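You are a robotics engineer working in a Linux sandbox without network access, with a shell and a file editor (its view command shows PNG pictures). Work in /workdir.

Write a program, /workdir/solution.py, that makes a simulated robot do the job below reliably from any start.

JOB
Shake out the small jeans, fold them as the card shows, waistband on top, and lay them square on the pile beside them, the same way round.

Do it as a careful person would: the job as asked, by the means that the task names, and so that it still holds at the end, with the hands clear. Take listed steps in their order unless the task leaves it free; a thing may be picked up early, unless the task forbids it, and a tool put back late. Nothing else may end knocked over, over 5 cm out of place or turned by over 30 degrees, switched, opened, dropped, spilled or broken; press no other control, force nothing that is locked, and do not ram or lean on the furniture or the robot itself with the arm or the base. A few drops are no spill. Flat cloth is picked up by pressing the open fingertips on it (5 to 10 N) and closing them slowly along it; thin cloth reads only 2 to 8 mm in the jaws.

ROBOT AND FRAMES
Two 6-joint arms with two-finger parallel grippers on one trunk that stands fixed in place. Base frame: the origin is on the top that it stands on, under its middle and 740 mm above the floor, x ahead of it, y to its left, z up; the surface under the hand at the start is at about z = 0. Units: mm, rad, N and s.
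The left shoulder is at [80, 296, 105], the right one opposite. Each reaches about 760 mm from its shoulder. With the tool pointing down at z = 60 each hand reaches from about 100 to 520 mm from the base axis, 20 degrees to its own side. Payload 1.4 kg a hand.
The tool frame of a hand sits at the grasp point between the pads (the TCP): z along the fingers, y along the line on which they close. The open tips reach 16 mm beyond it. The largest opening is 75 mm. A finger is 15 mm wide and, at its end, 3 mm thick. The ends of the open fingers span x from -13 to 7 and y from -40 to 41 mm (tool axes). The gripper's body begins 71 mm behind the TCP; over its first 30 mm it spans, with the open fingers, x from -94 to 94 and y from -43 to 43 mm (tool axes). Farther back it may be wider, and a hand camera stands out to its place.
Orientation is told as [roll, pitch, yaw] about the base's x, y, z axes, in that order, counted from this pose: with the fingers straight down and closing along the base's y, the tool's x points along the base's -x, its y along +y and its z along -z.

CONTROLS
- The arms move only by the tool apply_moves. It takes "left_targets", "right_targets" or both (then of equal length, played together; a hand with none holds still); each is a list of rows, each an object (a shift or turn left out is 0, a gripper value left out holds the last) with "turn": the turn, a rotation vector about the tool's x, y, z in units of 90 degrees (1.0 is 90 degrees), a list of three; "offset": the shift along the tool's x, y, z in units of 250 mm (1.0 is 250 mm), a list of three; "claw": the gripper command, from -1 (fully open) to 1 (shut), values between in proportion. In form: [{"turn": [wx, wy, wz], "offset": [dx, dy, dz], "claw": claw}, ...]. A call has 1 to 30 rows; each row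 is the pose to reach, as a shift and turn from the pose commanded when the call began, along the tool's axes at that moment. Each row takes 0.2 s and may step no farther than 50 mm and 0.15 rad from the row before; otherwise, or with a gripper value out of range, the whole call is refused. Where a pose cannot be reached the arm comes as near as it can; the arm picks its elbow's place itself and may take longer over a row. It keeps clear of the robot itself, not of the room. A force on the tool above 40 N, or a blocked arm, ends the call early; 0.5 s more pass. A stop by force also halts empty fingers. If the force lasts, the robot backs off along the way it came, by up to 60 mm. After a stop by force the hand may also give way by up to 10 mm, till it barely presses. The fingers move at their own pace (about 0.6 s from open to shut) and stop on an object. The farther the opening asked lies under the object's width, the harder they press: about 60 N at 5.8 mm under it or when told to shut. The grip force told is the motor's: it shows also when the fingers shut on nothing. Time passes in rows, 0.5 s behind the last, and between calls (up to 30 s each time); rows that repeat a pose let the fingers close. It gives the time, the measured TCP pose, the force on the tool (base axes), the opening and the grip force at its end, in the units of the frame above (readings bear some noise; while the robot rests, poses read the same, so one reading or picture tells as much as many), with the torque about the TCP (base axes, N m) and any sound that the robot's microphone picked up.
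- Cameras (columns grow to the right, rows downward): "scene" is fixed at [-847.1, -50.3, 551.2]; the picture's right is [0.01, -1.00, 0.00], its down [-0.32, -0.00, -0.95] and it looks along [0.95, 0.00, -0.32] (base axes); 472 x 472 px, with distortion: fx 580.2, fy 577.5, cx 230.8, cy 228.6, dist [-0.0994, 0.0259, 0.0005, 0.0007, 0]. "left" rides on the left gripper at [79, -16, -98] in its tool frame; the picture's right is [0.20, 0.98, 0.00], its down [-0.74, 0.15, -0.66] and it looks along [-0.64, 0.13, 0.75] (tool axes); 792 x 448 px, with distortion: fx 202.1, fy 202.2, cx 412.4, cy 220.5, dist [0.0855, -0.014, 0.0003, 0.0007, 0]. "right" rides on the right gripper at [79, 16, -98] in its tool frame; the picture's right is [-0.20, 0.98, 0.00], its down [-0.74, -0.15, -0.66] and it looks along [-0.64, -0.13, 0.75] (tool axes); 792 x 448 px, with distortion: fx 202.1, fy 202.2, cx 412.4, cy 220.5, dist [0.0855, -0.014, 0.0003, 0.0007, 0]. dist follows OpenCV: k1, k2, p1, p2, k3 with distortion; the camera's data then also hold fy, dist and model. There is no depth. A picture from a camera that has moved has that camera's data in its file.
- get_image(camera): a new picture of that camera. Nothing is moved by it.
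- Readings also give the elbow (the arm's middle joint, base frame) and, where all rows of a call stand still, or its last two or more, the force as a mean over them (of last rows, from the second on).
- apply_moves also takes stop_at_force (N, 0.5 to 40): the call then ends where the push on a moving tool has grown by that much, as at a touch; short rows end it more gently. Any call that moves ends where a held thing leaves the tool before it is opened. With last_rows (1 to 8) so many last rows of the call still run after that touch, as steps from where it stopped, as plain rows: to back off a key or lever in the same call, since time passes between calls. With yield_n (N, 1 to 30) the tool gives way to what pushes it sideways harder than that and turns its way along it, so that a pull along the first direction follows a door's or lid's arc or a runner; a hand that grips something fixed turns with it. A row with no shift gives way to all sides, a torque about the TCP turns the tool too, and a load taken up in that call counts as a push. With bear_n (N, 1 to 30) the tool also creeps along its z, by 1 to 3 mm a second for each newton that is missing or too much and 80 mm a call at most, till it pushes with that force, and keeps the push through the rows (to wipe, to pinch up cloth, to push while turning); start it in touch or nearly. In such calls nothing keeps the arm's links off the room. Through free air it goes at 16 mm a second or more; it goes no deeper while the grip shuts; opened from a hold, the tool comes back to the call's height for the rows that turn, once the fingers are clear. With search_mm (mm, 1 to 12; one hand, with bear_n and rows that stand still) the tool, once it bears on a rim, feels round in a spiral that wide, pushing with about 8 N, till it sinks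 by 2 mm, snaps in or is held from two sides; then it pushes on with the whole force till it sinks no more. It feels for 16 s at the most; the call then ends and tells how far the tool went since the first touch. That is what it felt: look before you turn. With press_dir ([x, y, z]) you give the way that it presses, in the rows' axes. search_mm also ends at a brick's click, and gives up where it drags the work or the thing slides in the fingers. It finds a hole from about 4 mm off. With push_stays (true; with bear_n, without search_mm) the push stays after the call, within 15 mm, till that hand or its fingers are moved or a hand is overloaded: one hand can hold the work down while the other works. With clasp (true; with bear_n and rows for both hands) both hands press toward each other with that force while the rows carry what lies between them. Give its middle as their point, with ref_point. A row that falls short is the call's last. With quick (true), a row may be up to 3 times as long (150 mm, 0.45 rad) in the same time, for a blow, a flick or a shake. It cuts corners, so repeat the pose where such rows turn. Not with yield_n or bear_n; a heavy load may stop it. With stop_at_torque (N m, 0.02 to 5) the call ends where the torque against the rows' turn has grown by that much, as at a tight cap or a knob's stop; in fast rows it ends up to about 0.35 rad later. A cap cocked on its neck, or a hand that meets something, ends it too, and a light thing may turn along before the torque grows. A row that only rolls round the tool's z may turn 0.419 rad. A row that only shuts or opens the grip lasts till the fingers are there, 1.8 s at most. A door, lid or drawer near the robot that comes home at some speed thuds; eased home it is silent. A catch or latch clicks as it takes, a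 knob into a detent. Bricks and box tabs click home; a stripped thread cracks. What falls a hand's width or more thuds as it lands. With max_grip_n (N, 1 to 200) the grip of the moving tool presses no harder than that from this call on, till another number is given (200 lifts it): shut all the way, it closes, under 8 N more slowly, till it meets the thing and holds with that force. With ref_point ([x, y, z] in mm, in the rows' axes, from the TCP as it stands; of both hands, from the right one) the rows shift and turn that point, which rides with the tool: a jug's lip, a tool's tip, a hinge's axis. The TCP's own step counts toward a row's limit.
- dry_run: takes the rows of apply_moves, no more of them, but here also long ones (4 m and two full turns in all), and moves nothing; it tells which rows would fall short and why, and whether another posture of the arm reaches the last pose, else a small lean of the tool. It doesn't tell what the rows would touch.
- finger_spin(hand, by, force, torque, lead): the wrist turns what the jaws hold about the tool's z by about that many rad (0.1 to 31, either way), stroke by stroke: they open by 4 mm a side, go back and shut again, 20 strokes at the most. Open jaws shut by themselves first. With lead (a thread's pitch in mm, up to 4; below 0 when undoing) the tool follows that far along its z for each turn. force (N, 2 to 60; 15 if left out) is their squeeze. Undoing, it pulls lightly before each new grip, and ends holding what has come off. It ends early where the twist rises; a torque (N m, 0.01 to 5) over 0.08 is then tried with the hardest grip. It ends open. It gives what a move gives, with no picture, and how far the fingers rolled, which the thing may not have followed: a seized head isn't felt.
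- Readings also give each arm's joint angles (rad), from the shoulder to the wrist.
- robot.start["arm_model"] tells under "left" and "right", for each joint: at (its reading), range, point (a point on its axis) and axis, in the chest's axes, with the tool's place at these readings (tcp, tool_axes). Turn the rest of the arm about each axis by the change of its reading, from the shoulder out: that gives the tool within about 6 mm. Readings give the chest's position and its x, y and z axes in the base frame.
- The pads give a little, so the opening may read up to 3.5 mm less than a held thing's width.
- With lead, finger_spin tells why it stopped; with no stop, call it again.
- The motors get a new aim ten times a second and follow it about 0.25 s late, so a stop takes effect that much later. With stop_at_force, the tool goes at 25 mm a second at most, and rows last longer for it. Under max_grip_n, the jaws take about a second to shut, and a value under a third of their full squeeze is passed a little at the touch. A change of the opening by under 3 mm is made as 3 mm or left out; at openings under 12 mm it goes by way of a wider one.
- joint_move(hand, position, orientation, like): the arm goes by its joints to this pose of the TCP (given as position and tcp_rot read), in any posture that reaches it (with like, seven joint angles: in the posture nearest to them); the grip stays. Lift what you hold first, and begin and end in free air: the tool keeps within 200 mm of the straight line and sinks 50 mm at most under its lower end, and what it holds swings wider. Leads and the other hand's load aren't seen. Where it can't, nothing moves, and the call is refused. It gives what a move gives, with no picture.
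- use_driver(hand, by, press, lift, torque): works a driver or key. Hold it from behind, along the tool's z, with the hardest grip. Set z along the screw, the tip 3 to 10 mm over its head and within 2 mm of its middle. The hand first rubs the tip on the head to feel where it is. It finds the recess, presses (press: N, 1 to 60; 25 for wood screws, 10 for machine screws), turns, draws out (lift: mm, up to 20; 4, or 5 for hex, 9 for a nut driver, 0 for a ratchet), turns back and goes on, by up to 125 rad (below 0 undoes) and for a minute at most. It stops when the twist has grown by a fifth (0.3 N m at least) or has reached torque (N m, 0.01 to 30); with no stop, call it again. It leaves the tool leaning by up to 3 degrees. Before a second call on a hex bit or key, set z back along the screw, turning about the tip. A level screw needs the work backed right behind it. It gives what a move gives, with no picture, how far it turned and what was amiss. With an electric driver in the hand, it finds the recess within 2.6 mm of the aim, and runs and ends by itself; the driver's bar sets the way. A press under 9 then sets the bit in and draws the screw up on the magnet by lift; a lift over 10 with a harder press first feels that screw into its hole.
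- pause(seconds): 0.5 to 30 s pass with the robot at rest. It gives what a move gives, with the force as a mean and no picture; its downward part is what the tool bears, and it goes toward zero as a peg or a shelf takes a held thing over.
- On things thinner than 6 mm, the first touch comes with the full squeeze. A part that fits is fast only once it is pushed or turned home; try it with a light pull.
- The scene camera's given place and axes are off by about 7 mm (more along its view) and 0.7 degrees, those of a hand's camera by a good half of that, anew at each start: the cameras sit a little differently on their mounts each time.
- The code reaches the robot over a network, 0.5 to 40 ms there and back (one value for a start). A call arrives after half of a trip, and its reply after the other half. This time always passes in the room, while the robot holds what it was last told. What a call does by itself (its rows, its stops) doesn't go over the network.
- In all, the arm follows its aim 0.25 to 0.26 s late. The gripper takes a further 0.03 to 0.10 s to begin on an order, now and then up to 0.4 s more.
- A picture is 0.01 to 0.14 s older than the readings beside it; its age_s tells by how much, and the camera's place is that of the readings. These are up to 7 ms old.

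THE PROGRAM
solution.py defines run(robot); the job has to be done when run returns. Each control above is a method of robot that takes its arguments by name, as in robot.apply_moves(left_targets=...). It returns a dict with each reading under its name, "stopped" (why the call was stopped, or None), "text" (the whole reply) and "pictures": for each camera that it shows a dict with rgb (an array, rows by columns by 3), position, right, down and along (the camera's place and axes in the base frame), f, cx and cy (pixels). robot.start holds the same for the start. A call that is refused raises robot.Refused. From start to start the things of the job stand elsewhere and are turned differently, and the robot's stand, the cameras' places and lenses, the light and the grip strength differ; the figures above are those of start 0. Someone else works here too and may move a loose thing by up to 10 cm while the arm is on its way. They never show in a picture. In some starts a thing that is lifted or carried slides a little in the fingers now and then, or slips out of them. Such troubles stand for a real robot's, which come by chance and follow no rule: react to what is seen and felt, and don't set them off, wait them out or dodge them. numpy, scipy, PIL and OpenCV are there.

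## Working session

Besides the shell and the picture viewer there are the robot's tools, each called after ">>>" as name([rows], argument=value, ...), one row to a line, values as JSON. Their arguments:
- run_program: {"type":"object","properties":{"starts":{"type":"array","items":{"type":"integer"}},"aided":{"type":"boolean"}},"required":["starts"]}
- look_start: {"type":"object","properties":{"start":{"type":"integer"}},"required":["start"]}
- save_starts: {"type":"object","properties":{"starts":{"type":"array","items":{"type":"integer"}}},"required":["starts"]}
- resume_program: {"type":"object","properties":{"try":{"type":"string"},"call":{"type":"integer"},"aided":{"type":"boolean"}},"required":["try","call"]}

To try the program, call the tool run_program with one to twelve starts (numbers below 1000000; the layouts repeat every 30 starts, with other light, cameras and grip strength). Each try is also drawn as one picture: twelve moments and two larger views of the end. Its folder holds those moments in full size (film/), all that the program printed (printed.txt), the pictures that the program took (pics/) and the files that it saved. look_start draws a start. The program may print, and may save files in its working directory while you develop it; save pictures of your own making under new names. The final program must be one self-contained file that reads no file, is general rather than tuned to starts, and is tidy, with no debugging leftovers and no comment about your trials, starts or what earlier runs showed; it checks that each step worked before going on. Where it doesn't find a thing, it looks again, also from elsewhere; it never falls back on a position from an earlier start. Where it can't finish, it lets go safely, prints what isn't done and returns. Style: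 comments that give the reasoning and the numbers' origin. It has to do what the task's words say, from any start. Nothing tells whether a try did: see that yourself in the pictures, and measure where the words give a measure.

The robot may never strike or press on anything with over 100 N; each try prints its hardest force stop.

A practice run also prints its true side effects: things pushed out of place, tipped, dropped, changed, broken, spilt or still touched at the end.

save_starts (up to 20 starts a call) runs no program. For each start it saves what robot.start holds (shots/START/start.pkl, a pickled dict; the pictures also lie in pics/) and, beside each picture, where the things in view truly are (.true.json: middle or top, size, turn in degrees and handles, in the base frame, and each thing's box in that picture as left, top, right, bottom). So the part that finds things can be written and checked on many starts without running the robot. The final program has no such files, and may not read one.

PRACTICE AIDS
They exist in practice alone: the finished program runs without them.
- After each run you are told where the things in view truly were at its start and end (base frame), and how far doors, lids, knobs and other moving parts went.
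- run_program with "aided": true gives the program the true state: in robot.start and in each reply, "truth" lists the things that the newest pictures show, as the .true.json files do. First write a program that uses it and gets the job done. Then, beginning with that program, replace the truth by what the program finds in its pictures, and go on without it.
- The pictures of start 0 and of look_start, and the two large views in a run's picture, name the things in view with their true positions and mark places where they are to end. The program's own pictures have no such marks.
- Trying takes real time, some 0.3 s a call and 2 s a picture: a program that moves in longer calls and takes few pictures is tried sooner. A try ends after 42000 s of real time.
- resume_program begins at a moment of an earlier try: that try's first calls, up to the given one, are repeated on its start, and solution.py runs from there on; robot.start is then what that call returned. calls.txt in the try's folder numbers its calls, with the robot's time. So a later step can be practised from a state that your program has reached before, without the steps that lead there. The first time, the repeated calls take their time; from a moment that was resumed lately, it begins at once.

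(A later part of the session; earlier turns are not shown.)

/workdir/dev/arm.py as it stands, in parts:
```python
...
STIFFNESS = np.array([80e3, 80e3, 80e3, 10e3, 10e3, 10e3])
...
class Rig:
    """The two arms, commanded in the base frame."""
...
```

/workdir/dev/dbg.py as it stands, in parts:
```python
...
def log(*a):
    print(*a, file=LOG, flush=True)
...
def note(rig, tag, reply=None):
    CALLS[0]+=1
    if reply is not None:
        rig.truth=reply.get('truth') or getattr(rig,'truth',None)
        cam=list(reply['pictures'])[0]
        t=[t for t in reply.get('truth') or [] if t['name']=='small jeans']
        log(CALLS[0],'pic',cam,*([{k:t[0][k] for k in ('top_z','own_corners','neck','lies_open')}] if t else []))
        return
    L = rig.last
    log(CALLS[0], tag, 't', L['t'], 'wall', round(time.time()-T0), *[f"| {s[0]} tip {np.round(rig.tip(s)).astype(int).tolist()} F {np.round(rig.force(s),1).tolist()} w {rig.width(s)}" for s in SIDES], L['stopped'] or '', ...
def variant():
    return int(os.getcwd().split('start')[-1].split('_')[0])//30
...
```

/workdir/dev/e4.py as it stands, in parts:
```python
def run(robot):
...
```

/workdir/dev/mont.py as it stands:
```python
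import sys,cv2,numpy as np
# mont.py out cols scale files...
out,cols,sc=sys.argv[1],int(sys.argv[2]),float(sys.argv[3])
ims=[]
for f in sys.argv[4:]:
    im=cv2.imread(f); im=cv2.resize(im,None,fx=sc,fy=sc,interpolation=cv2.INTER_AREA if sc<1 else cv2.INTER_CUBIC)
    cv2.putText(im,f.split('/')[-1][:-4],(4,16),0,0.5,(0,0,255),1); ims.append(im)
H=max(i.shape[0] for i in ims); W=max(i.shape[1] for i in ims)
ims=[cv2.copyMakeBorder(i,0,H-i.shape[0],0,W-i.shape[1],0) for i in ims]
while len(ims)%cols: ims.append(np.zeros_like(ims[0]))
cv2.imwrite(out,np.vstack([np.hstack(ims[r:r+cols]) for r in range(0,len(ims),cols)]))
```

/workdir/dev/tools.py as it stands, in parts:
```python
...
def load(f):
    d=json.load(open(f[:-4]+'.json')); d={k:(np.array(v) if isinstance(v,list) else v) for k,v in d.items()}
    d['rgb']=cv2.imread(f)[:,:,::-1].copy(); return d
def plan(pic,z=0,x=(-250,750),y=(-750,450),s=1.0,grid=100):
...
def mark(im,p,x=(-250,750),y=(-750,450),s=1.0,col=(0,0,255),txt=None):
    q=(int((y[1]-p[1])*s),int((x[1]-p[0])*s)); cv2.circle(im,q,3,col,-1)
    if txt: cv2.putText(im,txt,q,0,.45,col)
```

>>> run_program(starts=[17,47,77,107,137,167,197,227,257,287,317,347], aided=true)

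```text
start 17: the program ran to its end; ended at 28 s after 12 calls; force stops 0; side effects: none; picture: runs/007_start17/film.png
truly, at the start (base frame, mm): small jeans middle [213.0, -70.0, 19.0], its own corners (two of the hem, then the upper outer ends) [[182.0, -359.0, 10.0], [305.0, -108.0, 5.0], [293.0, -111.0, 8.0], [209.0, -27.0, 2.0]], the middle of its top edge [294.0, -16.0, 3.0], 39% lying open; folded small jeans middle [494.0, -481.0, 64.0], turned -45.0 degrees; folded small jeans middle [484.0, -484.0, 39.0], turned -44.0 degrees; folded small jeans middle [495.0, -481.0, 13.0], turned -46.0 degrees; jeans folding card middle [514.0, -49.0, 133.0], turned -52.0 degrees
truly, at the end (base frame, mm): small jeans middle [298.0, -277.0, 21.0], its own corners (two of the hem, then the upper outer ends) [[200.0, -34.0, 4.0], [402.0, -370.0, 3.0], [394.0, -354.0, 2.0], [318.0, -318.0, 2.0]], the middle of its top edge [389.0, -361.0, 21.0], 36% lying open; jeans folding card middle [514.0, -49.0, 133.0], turned -52.0 degrees; folded small jeans middle [494.0, -481.0, 64.0], turned -45.0 degrees; folded small jeans middle [484.0, -484.0, 39.0], turned -44.0 degrees; folded small jeans middle [495.0, -481.0, 13.0], turned -46.0 degrees

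start 47: the program ran to its end; ended at 39 s after 13 calls; force stops 0; side effects: none; picture: runs/007_start47/film.png
truly, at the start (base frame, mm): small jeans middle [213.0, -70.0, 19.0], its own corners (two of the hem, then the upper outer ends) [[182.0, -359.0, 10.0], [305.0, -108.0, 5.0], [293.0, -111.0, 8.0], [209.0, -27.0, 2.0]], the middle of its top edge [294.0, -16.0, 3.0], 39% lying open; folded small jeans middle [494.0, -481.0, 64.0], turned -45.0 degrees; folded small jeans middle [484.0, -484.0, 39.0], turned -44.0 degrees; folded small jeans middle [495.0, -481.0, 13.0], turned -46.0 degrees; jeans folding card middle [514.0, -49.0, 133.0], turned -52.0 degrees
truly, at the end (base frame, mm): small jeans middle [320.0, -237.0, 18.0], its own corners (two of the hem, then the upper outer ends) [[182.0, -70.0, 7.0], [365.0, -382.0, 11.0], [350.0, -450.0, 10.0], [266.0, -272.0, 2.0]], the middle of its top edge [280.0, -358.0, 2.0], 39% lying open; jeans folding card middle [514.0, -49.0, 133.0], turned -52.0 degrees; folded small jeans middle [494.0, -481.0, 64.0], turned -45.0 degrees; folded small jeans middle [484.0, -484.0, 39.0], turned -44.0 degrees; folded small jeans middle [495.0, -481.0, 13.0], turned -46.0 degrees

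start 77: the program ran to its end; ended at 40 s after 12 calls; force stops 0; side effects: none; picture: runs/007_start77/film.png
truly, at the start (base frame, mm): small jeans middle [213.0, -70.0, 19.0], its own corners (two of the hem, then the upper outer ends) [[182.0, -359.0, 10.0], [305.0, -108.0, 5.0], [293.0, -111.0, 8.0], [209.0, -27.0, 2.0]], the middle of its top edge [294.0, -16.0, 3.0], 39% lying open; folded small jeans middle [494.0, -481.0, 64.0], turned -45.0 degrees; folded small jeans middle [484.0, -484.0, 39.0], turned -44.0 degrees; folded small jeans middle [495.0, -481.0, 13.0], turned -46.0 degrees; jeans folding card middle [514.0, -49.0, 133.0], turned -52.0 degrees
truly, at the end (base frame, mm): small jeans middle [312.0, -232.0, 17.0], its own corners (two of the hem, then the upper outer ends) [[175.0, -39.0, 7.0], [417.0, -384.0, 11.0], [279.0, -332.0, 2.0], [301.0, -257.0, 2.0]], the middle of its top edge [339.0, -329.0, 6.0], 41% lying open; jeans folding card middle [514.0, -49.0, 133.0], turned -52.0 degrees; folded small jeans middle [494.0, -481.0, 64.0], turned -45.0 degrees; folded small jeans middle [484.0, -484.0, 39.0], turned -44.0 degrees; folded small jeans middle [495.0, -481.0, 13.0], turned -46.0 degrees

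start 107: the program ran to its end; ended at 35 s after 12 calls; force stops 0; side effects: none; picture: runs/007_start107/film.png
truly, at the start (base frame, mm): small jeans middle [213.0, -70.0, 19.0], its own corners (two of the hem, then the upper outer ends) [[182.0, -359.0, 10.0], [305.0, -108.0, 5.0], [293.0, -111.0, 8.0], [209.0, -27.0, 2.0]], the middle of its top edge [294.0, -16.0, 3.0], 39% lying open; folded small jeans middle [494.0, -481.0, 64.0], turned -45.0 degrees; folded small jeans middle [484.0, -484.0, 39.0], turned -44.0 degrees; folded small jeans middle [495.0, -481.0, 13.0], turned -46.0 degrees; jeans folding card middle [514.0, -49.0, 133.0], turned -52.0 degrees
truly, at the end (base frame, mm): small jeans middle [296.0, -150.0, 17.0], its own corners (two of the hem, then the upper outer ends) [[330.0, -349.0, 54.0], [355.0, -135.0, 2.0], [194.0, -86.0, 12.0], [190.0, 12.0, 5.0]], the middle of its top edge [267.0, -13.0, 5.0], 38% lying open; jeans folding card middle [514.0, -49.0, 133.0], turned -52.0 degrees; folded small jeans middle [494.0, -481.0, 64.0], turned -45.0 degrees; folded small jeans middle [484.0, -484.0, 39.0], turned -44.0 degrees; folded small jeans middle [495.0, -481.0, 13.0], turned -46.0 degrees

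start 137: the program ran to its end; ended at 24 s after 10 calls; force stops 0; side effects: none; picture: runs/007_start137/film.png
truly, at the start (base frame, mm): small jeans middle [213.0, -70.0, 19.0], its own corners (two of the hem, then the upper outer ends) [[182.0, -359.0, 10.0], [305.0, -108.0, 5.0], [293.0, -111.0, 8.0], [209.0, -27.0, 2.0]], the middle of its top edge [294.0, -16.0, 3.0], 39% lying open; folded small jeans middle [494.0, -481.0, 64.0], turned -45.0 degrees; folded small jeans middle [484.0, -484.0, 39.0], turned -44.0 degrees; folded small jeans middle [495.0, -481.0, 13.0], turned -46.0 degrees; jeans folding card middle [514.0, -49.0, 133.0], turned -52.0 degrees
truly, at the end (base frame, mm): small jeans middle [246.0, -58.0, 18.0], its own corners (two of the hem, then the upper outer ends) [[75.0, 67.0, 2.0], [369.0, -131.0, 1.0], [284.0, -177.0, 11.0], [215.0, -119.0, 2.0]], the middle of its top edge [280.0, -72.0, 6.0], 41% lying open; jeans folding card middle [514.0, -49.0, 133.0], turned -52.0 degrees; folded small jeans middle [494.0, -481.0, 64.0], turned -45.0 degrees; folded small jeans middle [484.0, -484.0, 39.0], turned -44.0 degrees; folded small jeans middle [495.0, -481.0, 13.0], turned -46.0 degrees

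start 167: the program ran to its end; ended at 37 s after 13 calls; force stops 0; side effects: none; picture: runs/007_start167/film.png
truly, at the start (base frame, mm): small jeans middle [213.0, -70.0, 19.0], its own corners (two of the hem, then the upper outer ends) [[182.0, -359.0, 10.0], [305.0, -108.0, 5.0], [293.0, -111.0, 8.0], [209.0, -27.0, 2.0]], the middle of its top edge [294.0, -16.0, 3.0], 39% lying open; folded small jeans middle [494.0, -481.0, 64.0], turned -45.0 degrees; folded small jeans middle [484.0, -484.0, 39.0], turned -44.0 degrees; folded small jeans middle [495.0, -481.0, 13.0], turned -46.0 degrees; jeans folding card middle [514.0, -49.0, 133.0], turned -52.0 degrees
truly, at the end (base frame, mm): small jeans middle [256.0, -181.0, 15.0], its own corners (two of the hem, then the upper outer ends) [[206.0, -571.0, -14.0], [349.0, -138.0, 2.0], [190.0, -87.0, 11.0], [200.0, 25.0, 13.0]], the middle of its top edge [271.0, -22.0, 3.0], 48% lying open; jeans folding card middle [514.0, -49.0, 133.0], turned -52.0 degrees; folded small jeans middle [494.0, -481.0, 64.0], turned -45.0 degrees; folded small jeans middle [484.0, -484.0, 39.0], turned -44.0 degrees; folded small jeans middle [495.0, -481.0, 13.0], turned -46.0 degrees

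start 197: the program ran to its end; ended at 19 s after 10 calls; force stops 0; side effects: none; picture: runs/007_start197/film.png
truly, at the start (base frame, mm): small jeans middle [213.0, -70.0, 19.0], its own corners (two of the hem, then the upper outer ends) [[182.0, -359.0, 10.0], [305.0, -108.0, 5.0], [293.0, -111.0, 8.0], [209.0, -27.0, 2.0]], the middle of its top edge [294.0, -16.0, 3.0], 39% lying open; folded small jeans middle [494.0, -481.0, 64.0], turned -45.0 degrees; folded small jeans middle [484.0, -484.0, 39.0], turned -44.0 degrees; folded small jeans middle [495.0, -481.0, 13.0], turned -46.0 degrees; jeans folding card middle [514.0, -49.0, 133.0], turned -52.0 degrees
truly, at the end (base frame, mm): small jeans middle [300.0, -258.0, 16.0], its own corners (two of the hem, then the upper outer ends) [[168.0, -386.0, 9.0], [433.0, -383.0, 2.0], [401.0, -384.0, 11.0], [306.0, -246.0, 1.0]], the middle of its top edge [373.0, -305.0, 1.0], 42% lying open; jeans folding card middle [514.0, -49.0, 133.0], turned -52.0 degrees; folded small jeans middle [494.0, -481.0, 64.0], turned -45.0 degrees; folded small jeans middle [484.0, -484.0, 39.0], turned -44.0 degrees; folded small jeans middle [495.0, -481.0, 13.0], turned -46.0 degrees

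start 227: the program ran to its end; ended at 33 s after 12 calls; force stops 0; side effects: none; picture: runs/007_start227/film.png
truly, at the start (base frame, mm): small jeans middle [213.0, -70.0, 19.0], its own corners (two of the hem, then the upper outer ends) [[182.0, -359.0, 10.0], [305.0, -108.0, 5.0], [293.0, -111.0, 8.0], [209.0, -27.0, 2.0]], the middle of its top edge [294.0, -16.0, 3.0], 39% lying open; folded small jeans middle [494.0, -481.0, 64.0], turned -45.0 degrees; folded small jeans middle [484.0, -484.0, 39.0], turned -44.0 degrees; folded small jeans middle [495.0, -481.0, 13.0], turned -46.0 degrees; jeans folding card middle [514.0, -49.0, 133.0], turned -52.0 degrees
truly, at the end (base frame, mm): small jeans middle [316.0, -260.0, 21.0], its own corners (two of the hem, then the upper outer ends) [[157.0, -114.0, 8.0], [448.0, -375.0, 2.0], [392.0, -413.0, 32.0], [358.0, -311.0, 2.0]], the middle of its top edge [425.0, -364.0, 1.0], 39% lying open; jeans folding card middle [514.0, -49.0, 133.0], turned -52.0 degrees; folded small jeans middle [494.0, -481.0, 64.0], turned -45.0 degrees; folded small jeans middle [484.0, -484.0, 39.0], turned -44.0 degrees; folded small jeans middle [495.0, -481.0, 13.0], turned -46.0 degrees

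start 257: the program ran to its end; ended at 23 s after 10 calls; force stops 0; side effects: none; picture: runs/007_start257/film.png
truly, at the start (base frame, mm): small jeans middle [213.0, -70.0, 19.0], its own corners (two of the hem, then the upper outer ends) [[182.0, -359.0, 10.0], [305.0, -108.0, 5.0], [293.0, -111.0, 8.0], [209.0, -27.0, 2.0]], the middle of its top edge [294.0, -16.0, 3.0], 39% lying open; folded small jeans middle [494.0, -481.0, 64.0], turned -45.0 degrees; folded small jeans middle [484.0, -484.0, 39.0], turned -44.0 degrees; folded small jeans middle [495.0, -481.0, 13.0], turned -46.0 degrees; jeans folding card middle [514.0, -49.0, 133.0], turned -52.0 degrees
truly, at the end (base frame, mm): small jeans middle [187.0, -46.0, 19.0], its own corners (two of the hem, then the upper outer ends) [[182.0, -359.0, 9.0], [135.0, 77.0, 32.0], [293.0, -112.0, 11.0], [209.0, -27.0, 2.0]], the middle of its top edge [294.0, -16.0, 4.0], 41% lying open; jeans folding card middle [514.0, -49.0, 133.0], turned -52.0 degrees; folded small jeans middle [494.0, -481.0, 64.0], turned -45.0 degrees; folded small jeans middle [484.0, -484.0, 39.0], turned -44.0 degrees; folded small jeans middle [495.0, -481.0, 13.0], turned -46.0 degrees

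start 287: the program ran to its end; ended at 28 s after 12 calls; force stops 0; side effects: none; picture: runs/007_start287/film.png
truly, at the start (base frame, mm): small jeans middle [213.0, -70.0, 19.0], its own corners (two of the hem, then the upper outer ends) [[182.0, -359.0, 10.0], [305.0, -108.0, 5.0], [293.0, -111.0, 8.0], [209.0, -27.0, 2.0]], the middle of its top edge [294.0, -16.0, 3.0], 39% lying open; folded small jeans middle [494.0, -481.0, 64.0], turned -45.0 degrees; folded small jeans middle [484.0, -484.0, 39.0], turned -44.0 degrees; folded small jeans middle [495.0, -481.0, 13.0], turned -46.0 degrees; jeans folding card middle [514.0, -49.0, 133.0], turned -52.0 degrees
truly, at the end (base frame, mm): small jeans middle [239.0, -202.0, 16.0], its own corners (two of the hem, then the upper outer ends) [[182.0, -359.0, 11.0], [380.0, -395.0, 2.0], [324.0, -37.0, 15.0], [117.0, -51.0, 17.0]], the middle of its top edge [237.0, -37.0, 24.0], 38% lying open; jeans folding card middle [514.0, -49.0, 133.0], turned -52.0 degrees; folded small jeans middle [494.0, -481.0, 64.0], turned -45.0 degrees; folded small jeans middle [484.0, -484.0, 39.0], turned -44.0 degrees; folded small jeans middle [495.0, -481.0, 13.0], turned -46.0 degrees

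start 317: the program ran to its end; ended at 22 s after 10 calls; force stops 0; side effects: none; picture: runs/007_start317/film.png
truly, at the start (base frame, mm): small jeans middle [213.0, -70.0, 19.0], its own corners (two of the hem, then the upper outer ends) [[182.0, -359.0, 10.0], [305.0, -108.0, 5.0], [293.0, -111.0, 8.0], [209.0, -27.0, 2.0]], the middle of its top edge [294.0, -16.0, 3.0], 39% lying open; folded small jeans middle [494.0, -481.0, 64.0], turned -45.0 degrees; folded small jeans middle [484.0, -484.0, 39.0], turned -44.0 degrees; folded small jeans middle [495.0, -481.0, 13.0], turned -46.0 degrees; jeans folding card middle [514.0, -49.0, 133.0], turned -52.0 degrees
truly, at the end (base frame, mm): small jeans middle [249.0, -118.0, 14.0], its own corners (two of the hem, then the upper outer ends) [[182.0, -359.0, 9.0], [380.0, -344.0, 16.0], [293.0, -112.0, 9.0], [209.0, -27.0, 2.0]], the middle of its top edge [295.0, -16.0, 2.0], 52% lying open; jeans folding card middle [514.0, -49.0, 133.0], turned -52.0 degrees; folded small jeans middle [494.0, -481.0, 64.0], turned -45.0 degrees; folded small jeans middle [484.0, -484.0, 39.0], turned -44.0 degrees; folded small jeans middle [495.0, -481.0, 13.0], turned -46.0 degrees

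start 347: the program crashed; ended at 10 s after 3 calls; force stops 0; side effects: kid jeans is still touched; picture: runs/007_start347/film.png
truly, at the start (base frame, mm): small jeans middle [213.0, -70.0, 19.0], its own corners (two of the hem, then the upper outer ends) [[182.0, -359.0, 10.0], [305.0, -108.0, 5.0], [293.0, -111.0, 8.0], [209.0, -27.0, 2.0]], the middle of its top edge [294.0, -16.0, 3.0], 39% lying open; folded small jeans middle [494.0, -481.0, 64.0], turned -45.0 degrees; folded small jeans middle [484.0, -484.0, 39.0], turned -44.0 degrees; folded small jeans middle [495.0, -481.0, 13.0], turned -46.0 degrees; jeans folding card middle [514.0, -49.0, 133.0], turned -52.0 degrees
truly, at the end (base frame, mm): small jeans middle [209.0, -69.0, 18.0], its own corners (two of the hem, then the upper outer ends) [[180.0, -357.0, 10.0], [301.0, -102.0, 5.0], [290.0, -107.0, 8.0], [210.0, -25.0, 2.0]], the middle of its top edge [293.0, -12.0, 5.0], 37% lying open; jeans folding card middle [514.0, -49.0, 133.0], turned -52.0 degrees
Traceback (most recent call last):
  File "solution.py", line 483, in run
    pinch(rig,{side:path[0]})
    ~~~~~^^^^^^^^^^^^^^^^^^^^
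  File "solution.py", line 457, in pinch
    rig.play(paths)
    ~~~~~~~~^^^^^^^
  File "solution.py", line 357, in play
    raise Trouble(self.last["stopped"])
<run_path>.Trouble: stopped in row 10 (right hand): the held thing left the tool; the commanded pose is now the measured one
```

```bash
cd /workdir; cat > dev/last.py <<'EOF'
# last.py RUNPREFIX [index from end] : plan views of the last 'right' picture of each start
exec(open('/workdir/dev/tools.py').read())
import re
pre=sys.argv[1]; idx=int(sys.argv[2]) if len(sys.argv)>2 else -1
X=(20,520);Y=(-560,200);S=0.8
ims=[]
for d in sorted(glob.glob(f'/workdir/runs/{pre}_start*'),key=lambda d:int(re.findall(r'start(\d+)',d)[0])):
    fs=sorted(glob.glob(d+'/pics/*right.png')); 
    if len(fs)<abs(idx)+1: continue
    im=plan(load(fs[idx]),z=10,x=X,y=Y,s=S,grid=0)
    L=[l for l in open(d+'/log.txt') if 'own_corners' in l and 'pic right' in l]
    if len(L)>=abs(idx):
        t=eval(L[idx][L[idx].index('{'):])
        for q,c in zip(t['own_corners']+[t['neck']],[(0,255,0),(0,255,0),(0,0,255),(0,0,255),(0,255,255)]): mark(im,q,X,Y,S,c)
    cv2.putText(im,d.split('_',1)[1],(5,20),0,.6,(0,0,255),2); ims.append(im)
C=3
while len(ims)%C: ims.append(ims[0]*0)
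cv2.imwrite('/workdir/tmp/a.png',np.vstack([np.hstack(ims[r:r+C]) for r in range(0,len(ims),C)]))
EOF
python3 dev/last.py 007; cut -c1-200 runs/007_start17/log.txt; for s in 17 47 77 107 137 167 197 227 257 287 317 347; do grep -B1 dq runs/007_start$s/log.txt | sed 's/| l tip.*| r/r/' | tr '\n' ' '; grep move runs/007_start$s/log.txt | tail -1 | cut -c1-25; done
```

```text
1 move t 1.6 wall 1 | l tip [223, 249, 237] F [0.6, 0.0, -1.6] w 75.0 | r tip [396, -296, 106] F [0.6, -0.6, 0.1] w 75.0 
plan costs [19.5, 34.1]
2 move t 4.2 wall 4 | l tip [223, 249, 237] F [0.5, 0.0, -0.4] w 75.0 | r tip [282, -30, 96] F [1.2, 1.6, 0.3] w 75.0 
3 move t 9.2 wall 105 | l tip [223, 249, 237] F [1.1, 0.1, 0.4] w 75.0 | r tip [282, -30, 9] F [-0.1, -0.1, 8.6] w 9.5 
   dq [-0.     0.037  0.021 -0.011  0.007 -0.001] [-0.08, 0.01, -0.03]
4 move t 13.8 wall 195 | l tip [223, 249, 237] F [0.6, -0.6, -0.3] w 75.0 | r tip [203, -15, 631] F [-0.3, -1.5, -3.6] w 8.7 
5 pic scene {'top_z': 660.0, 'own_corners': [[146.0, -6.0, 14.0], [225.0, 34.0, 605.0], [221.0, 38.0, 601.0], [215.0, 2.0, 559.0]], 'neck': [206.0, -8.0, 636.0], 'lies_open': 0.12}
6 move t 17.2 wall 249 | l tip [223, 249, 237] F [0.0, 0.2, -0.6] w 75.0 | r tip [205, -17, 629] F [0.1, -0.2, -2.5] w 8.7 
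7 pic scene {'top_z': 658.0, 'own_corners': [[145.0, -46.0, 17.0], [226.0, 34.0, 603.0], [222.0, 38.0, 599.0], [217.0, 1.0, 558.0]], 'neck': [208.0, -8.0, 635.0], 'lies_open': 0.13}
8 move t 23.0 wall 326 | l tip [223, 249, 237] F [0.8, 0.5, 0.4] w 75.0 | r tip [380, -364, 36] F [1.1, 0.1, 0.9] w 8.1 
9 move t 24.7 wall 346 | l tip [223, 249, 237] F [0.4, 0.8, -0.2] w 75.0 | r tip [379, -368, 119] F [-1.2, 0.3, -1.0] w 50.4 
10 move t 28.3 wall 349 | l tip [223, 249, 237] F [-0.3, 0.2, -0.6] w 75.0 | r tip [278, -220, 282] F [0.9, -1.5, 1.9] w 74.5 
11 pic right {'top_z': 82.0, 'own_corners': [[200.0, -34.0, 4.0], [402.0, -370.0, 3.0], [394.0, -354.0, 2.0], [318.0, -318.0, 2.0]], 'neck': [389.0, -361.0, 21.0], 'lies_open': 0.36}
12 pic scene {'top_z': 82.0, 'own_corners': [[200.0, -34.0, 4.0], [402.0, -370.0, 3.0], [394.0, -354.0, 2.0], [318.0, -318.0, 2.0]], 'neck': [389.0, -361.0, 21.0], 'lies_open': 0.36}
3 move t 9.2 wall 105 r tip [282, -30, 9] F [-0.1, -0.1, 8.6] w 9.5     dq [-0.     0.037  0.021 -0.011  0.007 -0.001] [-0.08, 0.01, -0.03] 10 move t 28.3 wall 349 |
3 move t 14.5 wall 208 r tip [273, -29, 11] F [-1.7, -1.0, 9.0] w 6.5     dq [-0.003  0.043  0.022 -0.033  0.029 -0.006] [0.07, 0.09, 0.0] 11 move t 39.3 wall 364 |
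3 move t 12.8 wall 197 r tip [278, -19, 12] F [-2.2, 0.8, 9.4] w 6.3     dq [-0.002  0.037  0.033 -0.003  0.045 -0.004] [0.01, 0.05, 0.0] 10 move t 39.5 wall 418 |
3 move t 12.9 wall 151 r tip [231, -307, 3] F [1.1, 0.3, 6.8] w 5.0     dq [-0.001  0.012  0.017 -0.055  0.003 -0.001] [0.0, -0.02, -0.04] 10 move t 34.7 wall 358 |
3 move t 8.2 wall 77 r tip [231, -308, 3] F [0.2, 1.3, 9.3] w 4.3     dq [ 0.002  0.012  0.017 -0.053  0.005  0.001] [0.06, -0.05, 0.06] 8 move t 24.4 wall 266 | 
3 move t 12.9 wall 154 r tip [231, -306, 3] F [1.1, 0.4, 7.3] w 4.8     dq [ 0.002  0.016  0.015 -0.051  0.012  0.003] [0.0, 0.01, 0.03] 11 move t 36.7 wall 370 |
3 move t 8.2 wall 75 r tip [258, -85, 17] F [-0.2, 0.7, 2.4] w 7.0     dq [ 0.002  0.009  0.005  0.004  0.005 -0.002] [-0.02, -0.01, -0.01] 8 move t 19.1 wall 193 | 
3 move t 13.9 wall 168 r tip [263, -82, 18] F [0.3, 1.0, 2.5] w 7.4     dq [-0.     0.012  0.002 -0.001  0.008 -0.   ] [0.0, 0.0, 0.01] 10 move t 32.7 wall 356 |
3 move t 12.8 wall 152 r tip [316, -98, 6] F [-0.5, 0.1, 3.3] w 6.7     dq [-0.     0.02   0.005  0.002  0.021 -0.002] [0.03, 0.03, -0.01] 8 move t 23.4 wall 254 | 
3 move t 8.8 wall 87 r tip [315, -100, 7] F [0.3, 0.1, 3.9] w 4.8     dq [ 0.002  0.02   0.004 -0.007  0.017 -0.002] [0.02, -0.04, 0.0] 10 move t 28.1 wall 303 |
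3 move t 12.9 wall 161 r tip [312, -102, 6] F [0.1, -0.5, 4.4] w 6.2     dq [0.002 0.013 0.013 0.002 0.013 0.002] [0.03, 0.0, -0.01] 8 move t 22.4 wall 239 | 
3 move t 9.6 wall 111 | l
```

View /workdir/tmp/a.png

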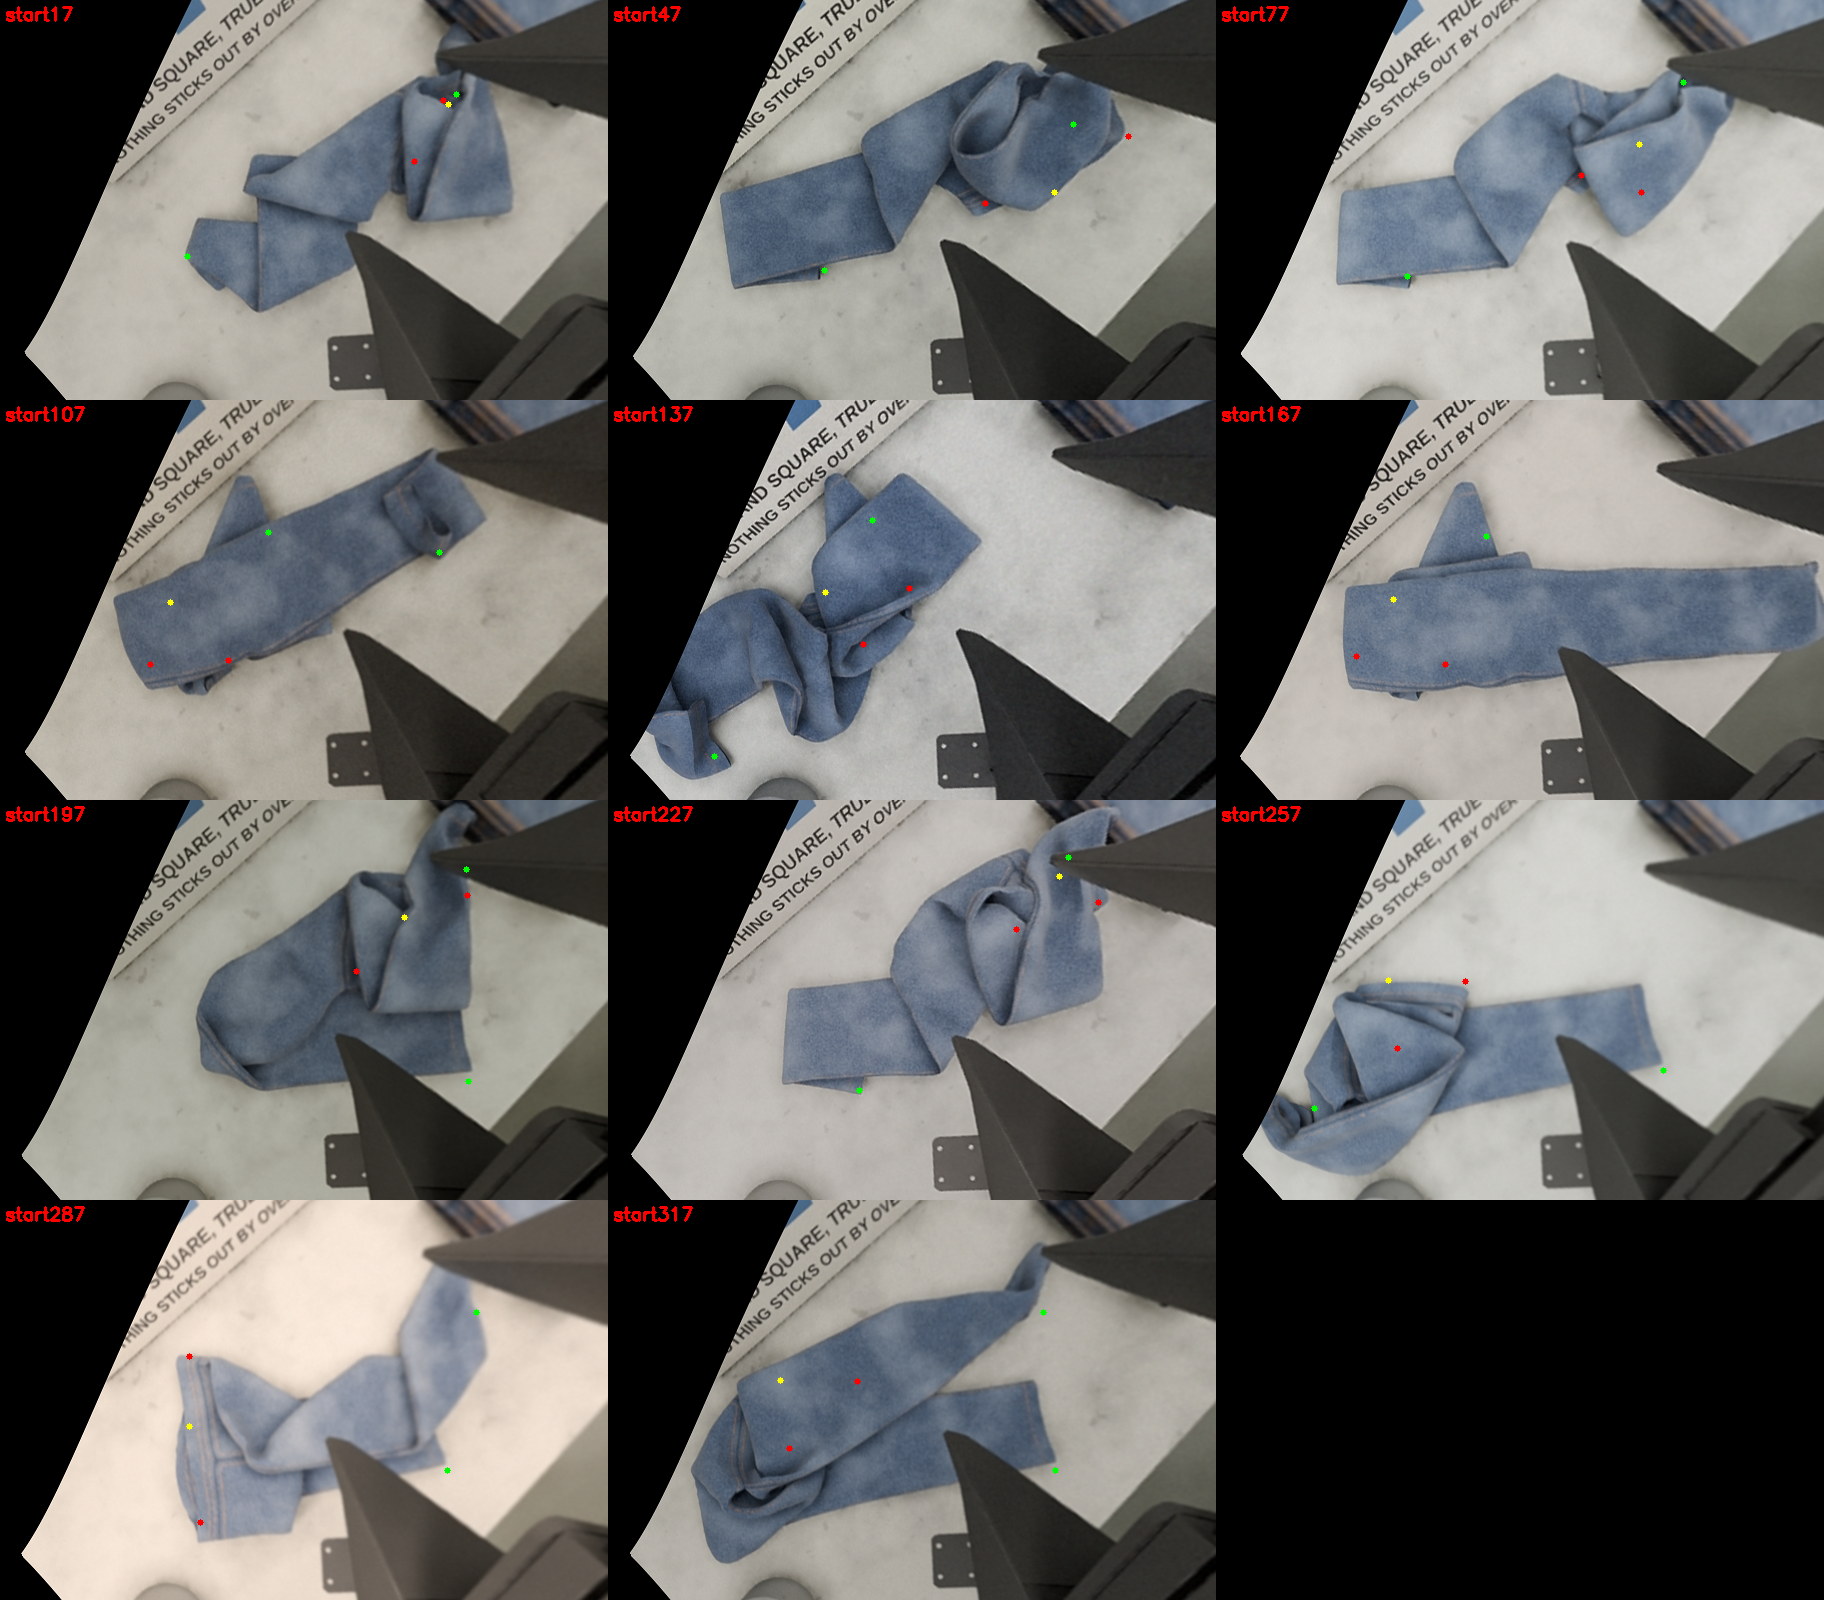

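```bash
cd /workdir
python3 dev/mont.py tmp/a.png 4 1 $(ls runs/007_start287/film/*.png | sed -n '4,11p'); cut -c1-22,70-200 runs/007_start107/log.txt | head -5; cut -c1-22,70-200 runs/007_start137/log.txt | head -5
```

```text
1 move t 1.6 wall 1 | 0 | r tip [396, -296, 106] F [-0.1, -0.3, 0.0] w 75.0 
plan costs [35.3, 5661
2 move t 3.6 wall 3 | 0 | r tip [228, -309, 94] F [1.2, 0.3, 0.9] w 75.0 
3 move t 12.9 wall 15175.0 | r tip [231, -307, 3] F [1.1, 0.3, 6.8] w 5.0 
   dq [-0.001  0.012  
1 move t 1.6 wall 1 | 9 | r tip [396, -296, 106] F [0.1, -0.7, -0.5] w 74.9 
plan costs [36.3, 7170
2 move t 3.4 wall 3 | 9 | r tip [230, -312, 93] F [0.5, -0.8, 0.1] w 74.9 
3 move t 8.2 wall 77 |.9 | r tip [231, -308, 3] F [0.2, 1.3, 9.3] w 4.3 
   dq [ 0.002  0.012  
```

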